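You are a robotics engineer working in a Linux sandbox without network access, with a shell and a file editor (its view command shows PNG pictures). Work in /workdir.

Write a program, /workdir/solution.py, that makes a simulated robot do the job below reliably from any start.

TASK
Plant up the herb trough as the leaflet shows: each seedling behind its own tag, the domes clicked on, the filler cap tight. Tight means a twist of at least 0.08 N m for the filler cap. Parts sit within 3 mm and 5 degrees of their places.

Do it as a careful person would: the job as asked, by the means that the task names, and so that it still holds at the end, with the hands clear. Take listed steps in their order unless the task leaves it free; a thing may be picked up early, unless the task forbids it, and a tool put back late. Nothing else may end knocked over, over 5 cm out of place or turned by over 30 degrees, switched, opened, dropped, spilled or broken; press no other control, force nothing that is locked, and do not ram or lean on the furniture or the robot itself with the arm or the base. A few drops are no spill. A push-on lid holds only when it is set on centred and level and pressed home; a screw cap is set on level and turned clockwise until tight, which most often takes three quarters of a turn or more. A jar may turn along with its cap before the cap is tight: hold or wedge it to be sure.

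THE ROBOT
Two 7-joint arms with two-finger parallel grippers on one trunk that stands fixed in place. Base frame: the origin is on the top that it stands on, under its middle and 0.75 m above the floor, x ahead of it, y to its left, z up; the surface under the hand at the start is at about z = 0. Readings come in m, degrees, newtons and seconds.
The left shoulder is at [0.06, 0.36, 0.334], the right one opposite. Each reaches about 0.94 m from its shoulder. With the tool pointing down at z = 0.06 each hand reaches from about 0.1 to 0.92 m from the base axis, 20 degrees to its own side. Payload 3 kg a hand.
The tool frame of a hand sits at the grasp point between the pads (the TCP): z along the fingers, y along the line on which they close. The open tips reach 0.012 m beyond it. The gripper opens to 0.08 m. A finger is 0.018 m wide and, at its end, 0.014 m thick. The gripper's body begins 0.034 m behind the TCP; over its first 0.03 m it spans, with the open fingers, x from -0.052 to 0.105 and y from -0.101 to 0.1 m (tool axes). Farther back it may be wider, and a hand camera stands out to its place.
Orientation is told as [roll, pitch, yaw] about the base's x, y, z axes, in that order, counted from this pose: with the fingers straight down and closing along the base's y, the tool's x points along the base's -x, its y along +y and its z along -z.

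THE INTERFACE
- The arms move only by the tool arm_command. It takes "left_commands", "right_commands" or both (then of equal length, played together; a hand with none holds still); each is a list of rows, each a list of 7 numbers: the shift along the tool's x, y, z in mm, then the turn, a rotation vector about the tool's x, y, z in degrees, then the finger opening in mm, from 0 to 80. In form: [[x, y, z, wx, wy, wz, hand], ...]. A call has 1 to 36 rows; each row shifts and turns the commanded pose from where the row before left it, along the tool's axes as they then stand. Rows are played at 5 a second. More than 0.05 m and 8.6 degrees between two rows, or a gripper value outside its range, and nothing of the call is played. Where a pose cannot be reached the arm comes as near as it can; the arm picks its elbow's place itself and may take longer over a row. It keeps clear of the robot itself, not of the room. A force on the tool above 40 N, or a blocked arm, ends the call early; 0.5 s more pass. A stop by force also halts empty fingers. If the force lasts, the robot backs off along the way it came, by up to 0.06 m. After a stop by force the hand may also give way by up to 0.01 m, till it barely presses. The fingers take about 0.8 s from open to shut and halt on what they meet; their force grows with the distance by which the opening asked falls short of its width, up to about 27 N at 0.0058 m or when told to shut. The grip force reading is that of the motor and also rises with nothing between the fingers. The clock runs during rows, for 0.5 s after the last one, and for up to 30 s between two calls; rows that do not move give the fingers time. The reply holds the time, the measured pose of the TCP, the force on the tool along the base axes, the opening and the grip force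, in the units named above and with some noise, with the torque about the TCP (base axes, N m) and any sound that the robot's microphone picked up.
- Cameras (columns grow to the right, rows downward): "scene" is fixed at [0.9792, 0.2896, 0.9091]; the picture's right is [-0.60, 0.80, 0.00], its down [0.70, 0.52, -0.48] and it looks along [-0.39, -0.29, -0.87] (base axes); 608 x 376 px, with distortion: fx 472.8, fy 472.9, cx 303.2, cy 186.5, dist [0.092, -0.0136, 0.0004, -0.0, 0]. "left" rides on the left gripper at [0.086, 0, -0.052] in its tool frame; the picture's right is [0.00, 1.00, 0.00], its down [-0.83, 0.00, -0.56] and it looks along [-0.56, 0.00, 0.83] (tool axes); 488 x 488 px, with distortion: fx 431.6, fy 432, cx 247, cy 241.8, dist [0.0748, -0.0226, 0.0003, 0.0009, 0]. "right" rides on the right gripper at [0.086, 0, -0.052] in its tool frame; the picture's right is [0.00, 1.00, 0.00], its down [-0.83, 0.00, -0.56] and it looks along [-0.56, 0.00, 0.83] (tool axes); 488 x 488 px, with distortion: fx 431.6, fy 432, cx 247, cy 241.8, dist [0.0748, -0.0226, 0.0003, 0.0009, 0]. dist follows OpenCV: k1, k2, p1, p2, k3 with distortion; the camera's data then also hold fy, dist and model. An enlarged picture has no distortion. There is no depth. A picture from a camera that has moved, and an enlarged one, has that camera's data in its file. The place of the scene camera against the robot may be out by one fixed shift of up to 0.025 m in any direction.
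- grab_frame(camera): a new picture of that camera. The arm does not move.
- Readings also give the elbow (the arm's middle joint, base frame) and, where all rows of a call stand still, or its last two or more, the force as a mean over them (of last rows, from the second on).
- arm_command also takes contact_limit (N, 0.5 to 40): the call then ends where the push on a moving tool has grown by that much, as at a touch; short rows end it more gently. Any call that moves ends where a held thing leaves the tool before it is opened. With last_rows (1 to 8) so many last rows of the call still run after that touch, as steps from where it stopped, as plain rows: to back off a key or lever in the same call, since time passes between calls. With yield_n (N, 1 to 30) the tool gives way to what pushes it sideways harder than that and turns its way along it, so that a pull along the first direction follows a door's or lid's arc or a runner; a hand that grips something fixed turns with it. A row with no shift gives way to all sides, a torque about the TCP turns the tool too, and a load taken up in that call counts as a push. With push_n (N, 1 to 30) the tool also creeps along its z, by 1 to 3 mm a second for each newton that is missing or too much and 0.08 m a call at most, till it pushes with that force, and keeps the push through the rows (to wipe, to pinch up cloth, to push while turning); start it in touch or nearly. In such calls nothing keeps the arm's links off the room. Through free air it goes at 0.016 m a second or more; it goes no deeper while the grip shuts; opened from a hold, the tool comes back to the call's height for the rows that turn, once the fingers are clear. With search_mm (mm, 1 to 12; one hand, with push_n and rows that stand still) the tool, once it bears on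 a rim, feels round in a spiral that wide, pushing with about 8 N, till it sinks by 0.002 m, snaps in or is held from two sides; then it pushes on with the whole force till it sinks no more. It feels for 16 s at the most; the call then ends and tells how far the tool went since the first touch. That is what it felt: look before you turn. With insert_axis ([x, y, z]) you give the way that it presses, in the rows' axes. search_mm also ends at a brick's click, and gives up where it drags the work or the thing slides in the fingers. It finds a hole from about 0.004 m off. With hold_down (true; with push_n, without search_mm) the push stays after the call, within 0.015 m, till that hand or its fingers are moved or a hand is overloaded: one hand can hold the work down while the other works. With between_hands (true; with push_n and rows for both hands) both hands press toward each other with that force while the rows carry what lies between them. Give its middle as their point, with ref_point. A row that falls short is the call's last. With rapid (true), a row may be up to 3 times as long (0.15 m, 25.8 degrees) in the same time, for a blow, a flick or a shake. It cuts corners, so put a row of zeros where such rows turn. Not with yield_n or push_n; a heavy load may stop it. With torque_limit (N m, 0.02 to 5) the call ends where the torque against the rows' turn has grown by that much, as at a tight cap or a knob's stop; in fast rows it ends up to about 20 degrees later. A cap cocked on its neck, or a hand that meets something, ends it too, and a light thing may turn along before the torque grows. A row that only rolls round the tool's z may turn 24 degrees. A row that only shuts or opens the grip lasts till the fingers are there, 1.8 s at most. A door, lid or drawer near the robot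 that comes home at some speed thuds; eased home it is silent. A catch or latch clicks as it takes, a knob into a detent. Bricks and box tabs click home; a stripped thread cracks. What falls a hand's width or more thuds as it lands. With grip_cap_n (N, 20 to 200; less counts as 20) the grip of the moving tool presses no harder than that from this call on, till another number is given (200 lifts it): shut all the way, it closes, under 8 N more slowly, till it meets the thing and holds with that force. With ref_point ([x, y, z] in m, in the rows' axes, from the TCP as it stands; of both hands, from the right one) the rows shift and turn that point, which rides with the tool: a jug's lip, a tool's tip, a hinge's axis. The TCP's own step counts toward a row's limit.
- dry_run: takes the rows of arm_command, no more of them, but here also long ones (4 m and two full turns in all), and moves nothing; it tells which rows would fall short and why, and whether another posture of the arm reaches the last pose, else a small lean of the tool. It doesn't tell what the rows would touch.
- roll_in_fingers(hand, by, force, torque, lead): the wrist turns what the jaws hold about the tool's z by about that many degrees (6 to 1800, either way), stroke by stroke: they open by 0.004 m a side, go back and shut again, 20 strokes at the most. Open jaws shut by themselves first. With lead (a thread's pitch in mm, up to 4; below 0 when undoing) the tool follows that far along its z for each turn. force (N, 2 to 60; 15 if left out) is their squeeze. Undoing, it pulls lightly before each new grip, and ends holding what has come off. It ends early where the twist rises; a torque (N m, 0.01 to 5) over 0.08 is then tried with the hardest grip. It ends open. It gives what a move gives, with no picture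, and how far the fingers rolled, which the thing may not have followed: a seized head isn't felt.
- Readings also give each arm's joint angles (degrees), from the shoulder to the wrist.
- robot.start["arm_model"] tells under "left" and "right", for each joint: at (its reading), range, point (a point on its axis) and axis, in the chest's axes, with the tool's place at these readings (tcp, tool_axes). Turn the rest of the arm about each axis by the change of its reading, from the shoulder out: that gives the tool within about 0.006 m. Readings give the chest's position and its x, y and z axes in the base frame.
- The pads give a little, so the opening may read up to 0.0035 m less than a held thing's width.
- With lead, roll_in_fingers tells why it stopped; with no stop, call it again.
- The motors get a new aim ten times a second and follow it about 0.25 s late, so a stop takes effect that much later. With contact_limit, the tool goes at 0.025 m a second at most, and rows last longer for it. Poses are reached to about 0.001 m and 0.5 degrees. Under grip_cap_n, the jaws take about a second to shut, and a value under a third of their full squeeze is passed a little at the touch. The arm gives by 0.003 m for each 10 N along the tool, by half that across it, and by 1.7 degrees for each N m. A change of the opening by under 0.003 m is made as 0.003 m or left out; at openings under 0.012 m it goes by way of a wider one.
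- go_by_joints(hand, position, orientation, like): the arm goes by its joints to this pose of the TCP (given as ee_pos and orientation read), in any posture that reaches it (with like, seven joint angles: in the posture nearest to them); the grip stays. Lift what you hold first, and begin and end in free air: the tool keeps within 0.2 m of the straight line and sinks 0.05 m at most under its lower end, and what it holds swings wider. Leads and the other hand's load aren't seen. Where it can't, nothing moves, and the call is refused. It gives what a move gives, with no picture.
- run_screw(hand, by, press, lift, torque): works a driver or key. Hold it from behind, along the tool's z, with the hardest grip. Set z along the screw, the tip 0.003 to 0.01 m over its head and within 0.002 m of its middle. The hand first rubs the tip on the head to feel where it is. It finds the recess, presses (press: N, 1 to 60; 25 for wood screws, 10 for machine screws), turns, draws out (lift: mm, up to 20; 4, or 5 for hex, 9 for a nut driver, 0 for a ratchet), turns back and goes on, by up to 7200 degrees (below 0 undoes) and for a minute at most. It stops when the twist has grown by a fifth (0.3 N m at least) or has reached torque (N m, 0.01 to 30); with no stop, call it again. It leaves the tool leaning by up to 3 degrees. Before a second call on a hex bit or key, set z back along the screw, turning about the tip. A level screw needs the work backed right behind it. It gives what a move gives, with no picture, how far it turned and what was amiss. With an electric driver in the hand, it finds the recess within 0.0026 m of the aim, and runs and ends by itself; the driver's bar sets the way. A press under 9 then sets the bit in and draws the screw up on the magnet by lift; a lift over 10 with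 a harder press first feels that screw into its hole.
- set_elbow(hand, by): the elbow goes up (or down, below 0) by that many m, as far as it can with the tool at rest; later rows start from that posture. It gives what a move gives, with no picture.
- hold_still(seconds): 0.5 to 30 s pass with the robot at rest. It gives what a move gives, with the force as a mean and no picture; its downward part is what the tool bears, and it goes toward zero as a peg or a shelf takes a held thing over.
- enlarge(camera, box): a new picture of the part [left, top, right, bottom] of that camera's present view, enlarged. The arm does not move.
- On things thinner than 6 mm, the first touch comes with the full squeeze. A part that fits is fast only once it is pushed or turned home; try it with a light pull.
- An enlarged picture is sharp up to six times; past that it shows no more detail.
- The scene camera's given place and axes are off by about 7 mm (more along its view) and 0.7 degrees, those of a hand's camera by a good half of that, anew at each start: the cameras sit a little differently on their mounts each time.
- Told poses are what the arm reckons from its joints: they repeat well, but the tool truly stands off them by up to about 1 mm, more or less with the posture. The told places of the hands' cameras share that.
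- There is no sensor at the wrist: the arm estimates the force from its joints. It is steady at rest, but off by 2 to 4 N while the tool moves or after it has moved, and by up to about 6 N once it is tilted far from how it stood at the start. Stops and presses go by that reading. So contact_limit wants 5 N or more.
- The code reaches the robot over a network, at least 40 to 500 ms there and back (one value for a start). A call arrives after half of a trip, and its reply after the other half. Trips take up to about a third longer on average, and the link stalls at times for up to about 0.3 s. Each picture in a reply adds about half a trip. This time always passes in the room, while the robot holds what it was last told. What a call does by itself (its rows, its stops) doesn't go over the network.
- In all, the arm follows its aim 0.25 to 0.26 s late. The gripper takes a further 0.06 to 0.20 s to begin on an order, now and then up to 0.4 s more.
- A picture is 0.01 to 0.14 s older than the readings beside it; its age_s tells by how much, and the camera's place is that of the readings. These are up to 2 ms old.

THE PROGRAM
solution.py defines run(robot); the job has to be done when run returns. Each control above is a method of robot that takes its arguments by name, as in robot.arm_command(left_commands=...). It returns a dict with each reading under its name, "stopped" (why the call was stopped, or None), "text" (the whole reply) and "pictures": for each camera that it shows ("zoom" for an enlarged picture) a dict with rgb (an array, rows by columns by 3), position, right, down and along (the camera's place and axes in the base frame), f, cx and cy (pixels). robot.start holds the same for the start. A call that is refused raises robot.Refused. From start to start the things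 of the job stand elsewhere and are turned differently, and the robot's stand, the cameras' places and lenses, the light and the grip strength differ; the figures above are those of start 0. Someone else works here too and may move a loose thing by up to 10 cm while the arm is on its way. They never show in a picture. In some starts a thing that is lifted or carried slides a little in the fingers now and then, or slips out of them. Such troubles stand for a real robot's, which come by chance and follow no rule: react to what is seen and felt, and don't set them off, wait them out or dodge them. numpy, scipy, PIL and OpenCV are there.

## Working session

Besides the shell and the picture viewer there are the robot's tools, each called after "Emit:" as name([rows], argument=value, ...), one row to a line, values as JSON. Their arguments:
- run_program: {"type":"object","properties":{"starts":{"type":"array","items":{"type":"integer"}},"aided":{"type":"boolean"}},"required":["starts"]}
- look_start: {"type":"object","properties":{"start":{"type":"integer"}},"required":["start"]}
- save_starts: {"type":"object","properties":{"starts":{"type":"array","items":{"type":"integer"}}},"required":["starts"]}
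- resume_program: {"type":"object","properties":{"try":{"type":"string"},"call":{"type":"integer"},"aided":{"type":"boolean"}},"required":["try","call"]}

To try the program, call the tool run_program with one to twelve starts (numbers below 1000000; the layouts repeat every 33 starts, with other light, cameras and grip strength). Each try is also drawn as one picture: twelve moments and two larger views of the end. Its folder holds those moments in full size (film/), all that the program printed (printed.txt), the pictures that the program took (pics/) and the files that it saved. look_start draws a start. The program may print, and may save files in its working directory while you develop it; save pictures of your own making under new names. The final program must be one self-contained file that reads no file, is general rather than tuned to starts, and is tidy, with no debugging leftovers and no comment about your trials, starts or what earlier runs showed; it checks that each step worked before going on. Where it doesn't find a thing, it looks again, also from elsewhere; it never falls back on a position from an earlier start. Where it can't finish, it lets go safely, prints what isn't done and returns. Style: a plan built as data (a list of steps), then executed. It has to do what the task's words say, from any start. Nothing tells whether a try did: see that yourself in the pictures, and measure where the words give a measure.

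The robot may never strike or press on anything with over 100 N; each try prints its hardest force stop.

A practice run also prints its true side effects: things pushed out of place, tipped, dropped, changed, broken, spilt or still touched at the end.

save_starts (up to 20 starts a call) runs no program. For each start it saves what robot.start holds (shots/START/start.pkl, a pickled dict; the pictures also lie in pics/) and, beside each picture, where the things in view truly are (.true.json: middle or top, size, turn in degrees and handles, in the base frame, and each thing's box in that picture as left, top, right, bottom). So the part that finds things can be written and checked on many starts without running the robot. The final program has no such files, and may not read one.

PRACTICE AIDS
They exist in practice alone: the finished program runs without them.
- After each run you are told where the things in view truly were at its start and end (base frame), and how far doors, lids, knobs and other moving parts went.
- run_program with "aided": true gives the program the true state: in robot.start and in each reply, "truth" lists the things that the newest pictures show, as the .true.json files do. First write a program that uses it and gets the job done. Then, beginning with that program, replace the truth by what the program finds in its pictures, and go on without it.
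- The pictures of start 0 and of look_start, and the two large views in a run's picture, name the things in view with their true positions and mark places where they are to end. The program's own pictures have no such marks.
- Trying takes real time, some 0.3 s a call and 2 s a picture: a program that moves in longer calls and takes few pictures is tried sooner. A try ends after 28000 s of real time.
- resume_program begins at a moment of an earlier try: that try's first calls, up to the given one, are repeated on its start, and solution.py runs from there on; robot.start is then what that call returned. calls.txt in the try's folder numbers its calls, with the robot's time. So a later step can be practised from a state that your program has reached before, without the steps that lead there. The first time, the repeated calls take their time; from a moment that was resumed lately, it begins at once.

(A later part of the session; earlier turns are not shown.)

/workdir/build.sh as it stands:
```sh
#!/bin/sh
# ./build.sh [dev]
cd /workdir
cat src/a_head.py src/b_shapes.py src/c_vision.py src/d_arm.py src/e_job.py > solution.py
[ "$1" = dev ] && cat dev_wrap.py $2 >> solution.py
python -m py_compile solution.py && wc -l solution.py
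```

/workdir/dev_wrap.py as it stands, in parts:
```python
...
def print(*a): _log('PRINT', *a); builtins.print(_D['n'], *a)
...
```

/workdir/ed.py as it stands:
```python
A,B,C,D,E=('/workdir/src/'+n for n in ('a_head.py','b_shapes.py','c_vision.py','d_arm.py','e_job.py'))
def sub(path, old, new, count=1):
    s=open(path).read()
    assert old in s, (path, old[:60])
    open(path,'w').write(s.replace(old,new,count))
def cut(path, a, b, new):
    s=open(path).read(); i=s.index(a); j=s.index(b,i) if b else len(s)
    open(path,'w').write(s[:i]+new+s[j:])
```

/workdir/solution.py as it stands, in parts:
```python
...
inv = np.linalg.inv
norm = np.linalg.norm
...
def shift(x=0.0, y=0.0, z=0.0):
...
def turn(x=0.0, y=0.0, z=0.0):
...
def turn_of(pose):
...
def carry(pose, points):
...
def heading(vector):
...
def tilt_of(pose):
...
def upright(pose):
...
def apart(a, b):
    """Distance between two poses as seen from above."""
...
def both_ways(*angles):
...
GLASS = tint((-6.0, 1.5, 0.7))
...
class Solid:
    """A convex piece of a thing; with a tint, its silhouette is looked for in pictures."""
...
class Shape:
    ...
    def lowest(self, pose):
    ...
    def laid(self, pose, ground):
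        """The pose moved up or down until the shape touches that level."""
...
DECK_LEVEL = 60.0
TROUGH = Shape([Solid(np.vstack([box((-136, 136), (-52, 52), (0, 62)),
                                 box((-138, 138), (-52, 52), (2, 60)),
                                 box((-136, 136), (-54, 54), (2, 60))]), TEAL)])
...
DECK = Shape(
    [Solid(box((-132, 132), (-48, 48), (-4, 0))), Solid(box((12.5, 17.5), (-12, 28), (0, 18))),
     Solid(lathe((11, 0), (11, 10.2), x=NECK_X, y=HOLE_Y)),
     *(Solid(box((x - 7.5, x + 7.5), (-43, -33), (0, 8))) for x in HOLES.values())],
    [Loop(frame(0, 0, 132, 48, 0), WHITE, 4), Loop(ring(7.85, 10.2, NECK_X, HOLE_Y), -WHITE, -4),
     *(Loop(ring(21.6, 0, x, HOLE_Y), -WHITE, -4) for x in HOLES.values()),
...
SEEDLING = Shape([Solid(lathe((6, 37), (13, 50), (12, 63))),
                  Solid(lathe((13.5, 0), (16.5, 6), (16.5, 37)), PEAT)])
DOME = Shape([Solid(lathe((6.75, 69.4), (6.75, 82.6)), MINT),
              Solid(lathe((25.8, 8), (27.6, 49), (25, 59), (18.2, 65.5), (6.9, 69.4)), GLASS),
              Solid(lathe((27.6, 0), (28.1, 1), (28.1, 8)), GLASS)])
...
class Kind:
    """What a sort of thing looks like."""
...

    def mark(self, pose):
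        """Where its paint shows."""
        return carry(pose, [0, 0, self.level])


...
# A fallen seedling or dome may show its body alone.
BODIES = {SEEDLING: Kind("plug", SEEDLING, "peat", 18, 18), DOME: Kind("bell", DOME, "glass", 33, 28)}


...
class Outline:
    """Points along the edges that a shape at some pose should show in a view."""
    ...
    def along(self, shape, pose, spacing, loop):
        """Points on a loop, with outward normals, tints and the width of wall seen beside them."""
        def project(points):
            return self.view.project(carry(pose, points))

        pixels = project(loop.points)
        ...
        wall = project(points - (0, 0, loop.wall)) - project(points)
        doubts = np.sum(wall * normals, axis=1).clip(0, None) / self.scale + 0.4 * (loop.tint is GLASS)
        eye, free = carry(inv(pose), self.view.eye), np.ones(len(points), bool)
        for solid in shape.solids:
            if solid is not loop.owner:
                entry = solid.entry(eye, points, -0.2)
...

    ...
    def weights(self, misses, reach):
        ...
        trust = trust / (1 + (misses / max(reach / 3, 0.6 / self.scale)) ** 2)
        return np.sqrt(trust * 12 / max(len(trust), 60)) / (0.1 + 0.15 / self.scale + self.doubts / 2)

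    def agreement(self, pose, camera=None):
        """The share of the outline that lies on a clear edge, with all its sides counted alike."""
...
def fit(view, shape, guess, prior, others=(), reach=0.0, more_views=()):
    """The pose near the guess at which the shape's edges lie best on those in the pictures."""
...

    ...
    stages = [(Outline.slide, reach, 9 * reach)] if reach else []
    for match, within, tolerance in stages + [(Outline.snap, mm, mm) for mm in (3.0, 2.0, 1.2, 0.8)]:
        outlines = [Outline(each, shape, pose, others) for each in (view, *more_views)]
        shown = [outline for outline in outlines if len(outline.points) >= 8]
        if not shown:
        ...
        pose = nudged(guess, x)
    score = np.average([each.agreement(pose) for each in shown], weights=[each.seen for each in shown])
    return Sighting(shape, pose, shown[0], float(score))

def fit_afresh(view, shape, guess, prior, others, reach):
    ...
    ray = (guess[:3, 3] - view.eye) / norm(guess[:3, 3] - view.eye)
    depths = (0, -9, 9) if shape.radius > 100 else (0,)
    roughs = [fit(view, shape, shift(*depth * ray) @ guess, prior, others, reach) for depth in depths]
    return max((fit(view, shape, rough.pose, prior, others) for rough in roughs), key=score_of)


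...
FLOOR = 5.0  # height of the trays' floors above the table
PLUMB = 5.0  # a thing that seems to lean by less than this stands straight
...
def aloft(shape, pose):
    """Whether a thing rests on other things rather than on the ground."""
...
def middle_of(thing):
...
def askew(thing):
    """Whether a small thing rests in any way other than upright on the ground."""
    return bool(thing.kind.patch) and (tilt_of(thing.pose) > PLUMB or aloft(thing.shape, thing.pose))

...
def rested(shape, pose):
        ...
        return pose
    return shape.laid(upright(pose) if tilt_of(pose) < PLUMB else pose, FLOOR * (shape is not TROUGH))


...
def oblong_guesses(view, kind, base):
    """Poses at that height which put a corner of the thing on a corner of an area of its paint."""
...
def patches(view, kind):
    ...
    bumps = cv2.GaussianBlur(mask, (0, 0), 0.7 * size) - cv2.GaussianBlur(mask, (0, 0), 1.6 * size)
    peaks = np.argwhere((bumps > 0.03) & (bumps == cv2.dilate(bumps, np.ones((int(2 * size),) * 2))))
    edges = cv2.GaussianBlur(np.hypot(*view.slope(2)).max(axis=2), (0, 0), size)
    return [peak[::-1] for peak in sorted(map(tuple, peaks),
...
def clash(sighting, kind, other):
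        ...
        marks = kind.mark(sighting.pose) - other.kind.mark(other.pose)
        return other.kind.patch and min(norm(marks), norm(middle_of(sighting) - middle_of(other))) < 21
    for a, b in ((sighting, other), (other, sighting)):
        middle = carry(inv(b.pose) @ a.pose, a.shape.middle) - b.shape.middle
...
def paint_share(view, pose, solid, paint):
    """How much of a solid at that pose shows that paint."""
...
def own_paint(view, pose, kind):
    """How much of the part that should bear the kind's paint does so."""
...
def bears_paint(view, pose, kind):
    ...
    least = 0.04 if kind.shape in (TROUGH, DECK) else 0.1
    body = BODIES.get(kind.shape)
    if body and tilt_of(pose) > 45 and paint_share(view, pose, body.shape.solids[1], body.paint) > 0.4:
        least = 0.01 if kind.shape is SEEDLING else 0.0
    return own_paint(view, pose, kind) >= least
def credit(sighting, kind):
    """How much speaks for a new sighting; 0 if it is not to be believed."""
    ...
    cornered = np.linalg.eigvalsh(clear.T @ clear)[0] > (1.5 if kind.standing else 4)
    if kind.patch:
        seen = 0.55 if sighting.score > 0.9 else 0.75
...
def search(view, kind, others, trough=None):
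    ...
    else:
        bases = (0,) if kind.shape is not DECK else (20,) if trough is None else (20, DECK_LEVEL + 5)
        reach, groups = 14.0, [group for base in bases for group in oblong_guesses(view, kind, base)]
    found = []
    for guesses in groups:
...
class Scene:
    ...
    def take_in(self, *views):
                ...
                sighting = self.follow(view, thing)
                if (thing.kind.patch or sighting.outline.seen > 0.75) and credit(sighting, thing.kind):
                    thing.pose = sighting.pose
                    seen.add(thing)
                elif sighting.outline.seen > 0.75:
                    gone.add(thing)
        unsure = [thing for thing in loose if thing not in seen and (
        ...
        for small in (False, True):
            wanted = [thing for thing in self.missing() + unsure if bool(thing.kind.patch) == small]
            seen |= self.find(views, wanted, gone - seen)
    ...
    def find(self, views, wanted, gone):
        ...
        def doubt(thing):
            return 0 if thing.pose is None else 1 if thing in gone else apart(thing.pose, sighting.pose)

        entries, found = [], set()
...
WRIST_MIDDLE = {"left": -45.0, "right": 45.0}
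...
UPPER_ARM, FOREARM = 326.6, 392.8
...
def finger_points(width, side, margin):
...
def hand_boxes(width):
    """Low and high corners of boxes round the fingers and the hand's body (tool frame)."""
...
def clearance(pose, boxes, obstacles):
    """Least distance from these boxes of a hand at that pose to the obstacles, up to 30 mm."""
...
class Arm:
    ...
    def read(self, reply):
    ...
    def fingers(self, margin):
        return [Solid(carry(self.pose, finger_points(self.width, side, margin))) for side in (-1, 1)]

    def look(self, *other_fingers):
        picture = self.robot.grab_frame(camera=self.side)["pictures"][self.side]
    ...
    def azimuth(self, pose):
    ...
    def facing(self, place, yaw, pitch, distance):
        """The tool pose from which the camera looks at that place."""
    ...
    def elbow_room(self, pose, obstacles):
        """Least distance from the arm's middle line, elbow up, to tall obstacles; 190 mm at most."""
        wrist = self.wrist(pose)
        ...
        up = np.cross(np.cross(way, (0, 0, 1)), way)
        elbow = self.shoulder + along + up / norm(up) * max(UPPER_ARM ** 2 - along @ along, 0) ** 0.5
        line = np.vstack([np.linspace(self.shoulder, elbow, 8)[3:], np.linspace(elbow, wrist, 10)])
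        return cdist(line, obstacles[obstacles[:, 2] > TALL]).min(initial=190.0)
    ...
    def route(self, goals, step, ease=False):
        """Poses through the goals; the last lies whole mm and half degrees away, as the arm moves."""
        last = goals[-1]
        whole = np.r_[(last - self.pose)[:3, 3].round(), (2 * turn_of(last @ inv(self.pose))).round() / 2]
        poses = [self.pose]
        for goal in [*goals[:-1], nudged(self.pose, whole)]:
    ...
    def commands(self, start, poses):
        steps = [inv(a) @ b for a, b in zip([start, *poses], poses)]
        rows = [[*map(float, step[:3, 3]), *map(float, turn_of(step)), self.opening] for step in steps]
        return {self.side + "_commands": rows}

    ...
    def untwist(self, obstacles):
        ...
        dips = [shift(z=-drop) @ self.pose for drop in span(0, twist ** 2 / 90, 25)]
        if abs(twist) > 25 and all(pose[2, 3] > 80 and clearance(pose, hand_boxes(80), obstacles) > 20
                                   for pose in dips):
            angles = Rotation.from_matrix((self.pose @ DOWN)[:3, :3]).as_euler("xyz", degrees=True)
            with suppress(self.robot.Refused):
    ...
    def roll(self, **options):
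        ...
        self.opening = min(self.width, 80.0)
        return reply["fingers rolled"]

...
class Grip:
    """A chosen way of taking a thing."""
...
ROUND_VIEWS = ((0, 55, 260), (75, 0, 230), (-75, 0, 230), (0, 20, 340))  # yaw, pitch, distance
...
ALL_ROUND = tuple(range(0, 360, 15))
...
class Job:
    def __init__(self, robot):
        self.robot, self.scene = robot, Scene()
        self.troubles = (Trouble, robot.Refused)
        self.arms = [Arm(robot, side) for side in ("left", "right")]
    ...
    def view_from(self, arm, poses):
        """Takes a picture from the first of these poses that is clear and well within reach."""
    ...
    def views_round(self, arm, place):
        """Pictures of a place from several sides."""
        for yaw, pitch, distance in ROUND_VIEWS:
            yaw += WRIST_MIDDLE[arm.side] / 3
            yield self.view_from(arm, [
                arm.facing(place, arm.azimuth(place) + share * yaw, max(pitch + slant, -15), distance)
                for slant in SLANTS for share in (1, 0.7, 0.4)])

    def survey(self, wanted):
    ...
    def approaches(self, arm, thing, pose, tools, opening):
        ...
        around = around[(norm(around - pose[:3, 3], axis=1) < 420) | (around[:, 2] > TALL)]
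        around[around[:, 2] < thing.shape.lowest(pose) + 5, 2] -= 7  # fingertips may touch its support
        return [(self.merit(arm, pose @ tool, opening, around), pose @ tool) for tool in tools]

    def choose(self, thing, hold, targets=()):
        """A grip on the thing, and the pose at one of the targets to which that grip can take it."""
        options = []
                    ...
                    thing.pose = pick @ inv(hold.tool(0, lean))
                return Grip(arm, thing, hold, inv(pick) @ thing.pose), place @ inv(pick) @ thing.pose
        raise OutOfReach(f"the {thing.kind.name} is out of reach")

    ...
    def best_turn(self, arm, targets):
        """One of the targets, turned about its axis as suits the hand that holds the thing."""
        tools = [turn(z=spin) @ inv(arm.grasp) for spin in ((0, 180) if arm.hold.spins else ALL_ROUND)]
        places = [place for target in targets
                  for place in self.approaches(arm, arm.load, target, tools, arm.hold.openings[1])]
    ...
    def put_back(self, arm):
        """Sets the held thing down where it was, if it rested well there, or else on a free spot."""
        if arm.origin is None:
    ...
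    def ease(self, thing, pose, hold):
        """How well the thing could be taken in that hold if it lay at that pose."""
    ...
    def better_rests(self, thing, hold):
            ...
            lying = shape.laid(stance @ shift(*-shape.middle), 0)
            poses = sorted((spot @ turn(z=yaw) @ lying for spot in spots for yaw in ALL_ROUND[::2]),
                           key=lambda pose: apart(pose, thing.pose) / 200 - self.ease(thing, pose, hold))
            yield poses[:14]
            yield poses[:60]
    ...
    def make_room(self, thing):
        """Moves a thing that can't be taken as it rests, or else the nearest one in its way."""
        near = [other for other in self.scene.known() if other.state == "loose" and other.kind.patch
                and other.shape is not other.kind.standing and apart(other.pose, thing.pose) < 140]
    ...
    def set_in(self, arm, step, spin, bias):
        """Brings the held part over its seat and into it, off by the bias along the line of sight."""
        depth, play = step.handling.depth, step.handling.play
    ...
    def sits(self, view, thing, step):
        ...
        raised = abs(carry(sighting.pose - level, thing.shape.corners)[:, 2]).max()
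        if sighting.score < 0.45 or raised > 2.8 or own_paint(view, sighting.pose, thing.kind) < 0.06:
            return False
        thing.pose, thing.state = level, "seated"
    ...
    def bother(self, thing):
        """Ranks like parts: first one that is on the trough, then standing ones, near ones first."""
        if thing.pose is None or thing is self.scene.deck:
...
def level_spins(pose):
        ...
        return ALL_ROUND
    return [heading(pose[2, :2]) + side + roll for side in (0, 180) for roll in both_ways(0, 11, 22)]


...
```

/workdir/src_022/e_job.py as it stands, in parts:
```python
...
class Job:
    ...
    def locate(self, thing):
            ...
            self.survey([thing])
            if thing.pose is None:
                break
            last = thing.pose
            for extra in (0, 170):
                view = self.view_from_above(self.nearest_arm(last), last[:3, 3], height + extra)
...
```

```bash
cd /workdir
python - <<'E'
from ed import *
sub(B,'''BODIES = {SEEDLING: Kind("plug", SEEDLING, "peat", 18, 18), DOME: Kind("bell", DOME, "glass", 33, 28)}''',
'''BODIES = {SEEDLING: Kind("plug", SEEDLING, "peat", 18, 18),
          DOME: Kind("bell", DOME, "glass", 33, 28)}''')
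sub(C,'''        doubts = np.sum(wall * normals, axis=1).clip(0, None) / self.scale + 0.4 * (loop.tint is GLASS)
''','''        doubts = np.sum(wall * normals, axis=1).clip(0, None) / self.scale
        if loop.tint is GLASS:
            doubts += 0.4
''')
sub(C,'''        return np.sqrt(trust * 12 / max(len(trust), 60)) / (0.1 + 0.15 / self.scale + self.doubts / 2)
''','''        noise = 0.1 + 0.15 / self.scale + self.doubts / 2
        return np.sqrt(trust * 12 / max(len(trust), 60)) / noise
''')
sub(C,'''    for match, within, tolerance in stages + [(Outline.snap, mm, mm) for mm in (3.0, 2.0, 1.2, 0.8)]:
''','''    stages += [(Outline.snap, mm, mm) for mm in (3.0, 2.0, 1.2, 0.8)]
    for match, within, tolerance in stages:
''')
sub(C,'''    score = np.average([each.agreement(pose) for each in shown], weights=[each.seen for each in shown])
''','''    score = np.average([outline.agreement(pose) for outline in shown],
                       weights=[outline.seen for outline in shown])
''')
sub(C,'''    depths = (0, -9, 9) if shape.radius > 100 else (0,)
    roughs = [fit(view, shape, shift(*depth * ray) @ guess, prior, others, reach) for depth in depths]
''','''    roughs = [fit(view, shape, shift(*depth * ray) @ guess, prior, others, reach)
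              for depth in ((0, -9, 9) if shape.radius > 100 else (0,))]
''')
sub(C,'''    return bool(thing.kind.patch) and (tilt_of(thing.pose) > PLUMB or aloft(thing.shape, thing.pose))''',
'''    return thing.kind.small and (tilt_of(thing.pose) > PLUMB or aloft(thing.shape, thing.pose))''')
sub(B,'''    def mark(self, pose):''','''    @property
    def small(self):
        return self.patch > 0

    def mark(self, pose):''')
sub(C,'''    return shape.laid(upright(pose) if tilt_of(pose) < PLUMB else pose, FLOOR * (shape is not TROUGH))
''','''    ground = 0.0 if shape is TROUGH else FLOOR
    return shape.laid(upright(pose) if tilt_of(pose) < PLUMB else pose, ground)
''')
sub(C,'''    peaks = np.argwhere((bumps > 0.03) & (bumps == cv2.dilate(bumps, np.ones((int(2 * size),) * 2))))
''','''    highest = cv2.dilate(bumps, np.ones((int(2 * size),) * 2))
    peaks = np.argwhere((bumps > 0.03) & (bumps == highest))
''')
sub(C,'''        return other.kind.patch and min(norm(marks), norm(middle_of(sighting) - middle_of(other))) < 21
''','''        middles = middle_of(sighting) - middle_of(other)
        return other.kind.small and min(norm(marks), norm(middles)) < 21
''')
sub(C,'''    body = BODIES.get(kind.shape)
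    if body and tilt_of(pose) > 45 and paint_share(view, pose, body.shape.solids[1], body.paint) > 0.4:
''','''    body = BODIES.get(kind.shape) if tilt_of(pose) > 45 else None
    if body and paint_share(view, pose, body.shape.solids[1], body.paint) > 0.4:
''')
sub(C,'''        bases = (0,) if kind.shape is not DECK else (20,) if trough is None else (20, DECK_LEVEL + 5)
        reach, groups = 14.0, [group for base in bases for group in oblong_guesses(view, kind, base)]
''','''        reach, bases = 14.0, [20 if kind.shape is DECK else 0]
        if kind.shape is DECK and trough is not None:
            bases.append(DECK_LEVEL + 5)
        groups = [group for base in bases for group in oblong_guesses(view, kind, base)]
''')
sub(C,'''                if (thing.kind.patch or sighting.outline.seen > 0.75) and credit(sighting, thing.kind):
                    thing.pose = sighting.pose
                    seen.add(thing)
                elif sighting.outline.seen > 0.75:
''','''                in_view = sighting.outline.seen > 0.75
                if (in_view or thing.kind.small) and credit(sighting, thing.kind):
                    thing.pose = sighting.pose
                    seen.add(thing)
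                elif in_view:
''')
sub(C,'''            return 0 if thing.pose is None else 1 if thing in gone else apart(thing.pose, sighting.pose)
''','''            if thing.pose is None:
                return 0
            return 1 if thing in gone else apart(thing.pose, sighting.pose)
''')
sub(C,"if bool(thing.kind.patch) == small","if thing.kind.small == small")
for f in (C,E):
    s=open(f).read().replace("if kind.patch:","if kind.small:").replace("kind.patch and","kind.small and").replace("and other.kind.patch","and other.kind.small");open(f,'w').write(s)
sub(D,'''        return [Solid(carry(self.pose, finger_points(self.width, side, margin))) for side in (-1, 1)]
''','''        return [Solid(carry(self.pose, finger_points(self.width, side, margin)))
                for side in (-1, 1)]
''')
sub(D,'''"""Least distance from the arm's middle line, elbow up, to tall obstacles; 190 mm at most."""''','''"""Least distance from the arm's middle line, elbow up, to tall things, up to 190 mm."""''')
sub(D,'''        elbow = self.shoulder + along + up / norm(up) * max(UPPER_ARM ** 2 - along @ along, 0) ** 0.5
''','''        rise = np.sqrt(max(UPPER_ARM ** 2 - along @ along, 0))
        elbow = self.shoulder + along + rise * up / norm(up)
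''')
sub(D,'''        """Poses through the goals; the last lies whole mm and half degrees away, as the arm moves."""
        last = goals[-1]
        whole = np.r_[(last - self.pose)[:3, 3].round(), (2 * turn_of(last @ inv(self.pose))).round() / 2]
''','''        """Poses through the goals, ending on the arm's raster of whole mm and half degrees."""
        way, angles = (goals[-1] - self.pose)[:3, 3], turn_of(goals[-1] @ inv(self.pose))
        whole = np.r_[way.round(), (2 * angles).round() / 2]
''')
sub(D,'''        rows = [[*map(float, step[:3, 3]), *map(float, turn_of(step)), self.opening] for step in steps]
''','''        rows = [np.r_[step[:3, 3], turn_of(step), self.opening].tolist() for step in steps]
''')
sub(D,'''        if abs(twist) > 25 and all(pose[2, 3] > 80 and clearance(pose, hand_boxes(80), obstacles) > 20
                                   for pose in dips):
''','''        if abs(twist) > 25 and all(
                pose[2, 3] > 80 and clearance(pose, hand_boxes(80), obstacles) > 20 for pose in dips):
'''.replace("pose[2, 3] > 80 and clearance(pose,","dip[2, 3] > 80 and clearance(dip,").replace("for pose in dips","for dip in dips"))
sub(D,'''return reply["fingers rolled"]''','''return reply.get("fingers rolled", 0.0)''')
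sub(E,'''            yaw += WRIST_MIDDLE[arm.side] / 3
            yield self.view_from(arm, [
                arm.facing(place, arm.azimuth(place) + share * yaw, max(pitch + slant, -15), distance)
                for slant in SLANTS for share in (1, 0.7, 0.4)])
''','''            yaws = [arm.azimuth(place) + share * (aside + WRIST_MIDDLE[arm.side] / 3)
                    for share in (1, 0.7, 0.4)]
            yield self.view_from(arm, [arm.facing(place, yaw, max(pitch + slant, -15), distance)
                                       for slant in SLANTS for yaw in yaws])
''')
sub(E,"for yaw, pitch, distance in ROUND_VIEWS:","for aside, pitch, distance in ROUND_VIEWS:")
sub(E,'''        around[around[:, 2] < thing.shape.lowest(pose) + 5, 2] -= 7  # fingertips may touch its support
''','''        support = around[:, 2] < thing.shape.lowest(pose) + 5
        around[support, 2] -= 7  # the fingertips may touch what it rests on
''')
sub(E,'''"""A grip on the thing, and the pose at one of the targets to which that grip can take it."""''','''"""A grip on the thing, and the pose at one of the targets to which it can be taken."""''')
sub(E,'''                return Grip(arm, thing, hold, inv(pick) @ thing.pose), place @ inv(pick) @ thing.pose
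''','''                grasp = inv(pick) @ thing.pose
                return Grip(arm, thing, hold, grasp), place @ grasp
''')
sub(E,'''        tools = [turn(z=spin) @ inv(arm.grasp) for spin in ((0, 180) if arm.hold.spins else ALL_ROUND)]
''','''        spins = (0, 180) if arm.hold.spins else ALL_ROUND
        tools = [turn(z=spin) @ inv(arm.grasp) for spin in spins]
''')
sub(E,'''"""Sets the held thing down where it was, if it rested well there, or else on a free spot."""''','''"""Sets the held thing down where it was, if it rested well there, or on a free spot."""''')
sub(E,'''            poses = sorted((spot @ turn(z=yaw) @ lying for spot in spots for yaw in ALL_ROUND[::2]),
                           key=lambda pose: apart(pose, thing.pose) / 200 - self.ease(thing, pose, hold))
''','''            poses = [spot @ turn(z=yaw) @ lying for spot in spots for yaw in ALL_ROUND[::2]]
            poses.sort(key=lambda pose: apart(pose, thing.pose) / 200 - self.ease(thing, pose, hold))
'''.replace("poses.sort(key=lambda pose: apart(pose, thing.pose) / 200 - self.ease(thing, pose, hold))","poses.sort(key=lambda at: apart(at, thing.pose) / 200 - self.ease(thing, at, hold))"))
sub(E,'''"""Brings the held part over its seat and into it, off by the bias along the line of sight."""''','''"""Brings the held part over its seat and into it, off by the bias along the tool's x."""''')
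sub(E,'''        if sighting.score < 0.45 or raised > 2.8 or own_paint(view, sighting.pose, thing.kind) < 0.06:
''','''        paint = own_paint(view, sighting.pose, thing.kind)
        if sighting.score < 0.45 or raised > 2.8 or paint < 0.06:
''')
sub(E,'''"""Ranks like parts: first one that is on the trough, then standing ones, near ones first."""''','''"""Ranks like parts: any on the trough, then standing ones, and of these the near ones."""''')
sub(E,'''    return [heading(pose[2, :2]) + side + roll for side in (0, 180) for roll in both_ways(0, 11, 22)]
''','''    level = heading(pose[2, :2])
    return [level + side + roll for side in (0, 180) for roll in both_ways(0, 11, 22)]
''')
sub(E,"self.troubles = (Trouble, robot.Refused)","self.troubles = (Trouble, robot.Refused, ValueError, cv2.error)")
s=open(A).read().rstrip()+'\n';open(A,'w').write(s)
E
./build.sh; awk 'length>100{print FILENAME": "FNR": "length": "$0}' src/*.py; grep -n "\.patch" solution.py; grep -n -B3 -A1 "^# -----" solution.py | head -70
```

```text
1922 solution.py
280:        return self.patch > 0
685:    size = kind.patch * view.picture["f"] / (view.eye[2] - kind.level)
32-    """No hand can take a thing in the way that was asked."""
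33-
34-
35:# ---------------------------------------------------------------- geometry
36-
--
132-def span(low, high, step):
133-    return np.linspace(low, high, int(np.ceil((high - low) / step)) + 1)
134-
135:# ---------------------------------------------------------------- shapes
136-
--
305-    pose: np.ndarray = None  # None while it is not known where the thing is
306-    state: str = "loose"  # or "held", "seated" or "fixed"
307-
308:# ---------------------------------------------------------------- pictures
309-
--
616-    return trim, pose
617-
618-
619:# ---------------------------------------------------------------- finding things
620-
--
931-        return found
932-
933-
934:# ---------------------------------------------------------------- arms
935-
--
1157-                    break
1158-
1159-
1160:# ---------------------------------------------------------------- the job
1161-
--
1871-    return upright(pose) if tilt_of(pose) < PLUMB and sighting.shape is not DECK else pose
1872-
1873-
1874:# ---------------------------------------------------------------- the plan
1875-
```

```bash
cd /workdir && sed -i '1i\\' src/b_shapes.py src/c_vision.py && ./build.sh && cp -r src src_057 && grep -n -B3 "^# -.*\(shapes\|pictures\)" solution.py && python -c "
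import random;random.seed(5);l=list(range(33));random.shuffle(l);s=[random.randrange(4,30000)*33+k for k in l];print(s[:11],s[11:22],s[22:],sep='\n');print(l)"
```

```text
1924 solution.py
133-    return np.linspace(low, high, int(np.ceil((high - low) / step)) + 1)
134-
135-
136:# ---------------------------------------------------------------- shapes
--
307-    state: str = "loose"  # or "held", "seated" or "fixed"
308-
309-
310:# ---------------------------------------------------------------- pictures
[668320, 667818, 481157, 137134, 143134, 2058, 942416, 5901, 226621, 836673, 233130]
[179463, 943524, 180155, 312945, 339302, 215208, 583220, 947499, 733100, 676732, 221590]
[196555, 746936, 213015, 966602, 414533, 323225, 23456, 390718, 448792, 179608, 157690]
[4, 30, 17, 19, 13, 12, 2, 27, 10, 24, 18, 9, 21, 8, 6, 29, 15, 11, 3, 5, 1, 28, 7, 14, 0, 32, 20, 23, 26, 31, 25, 22, 16]
```

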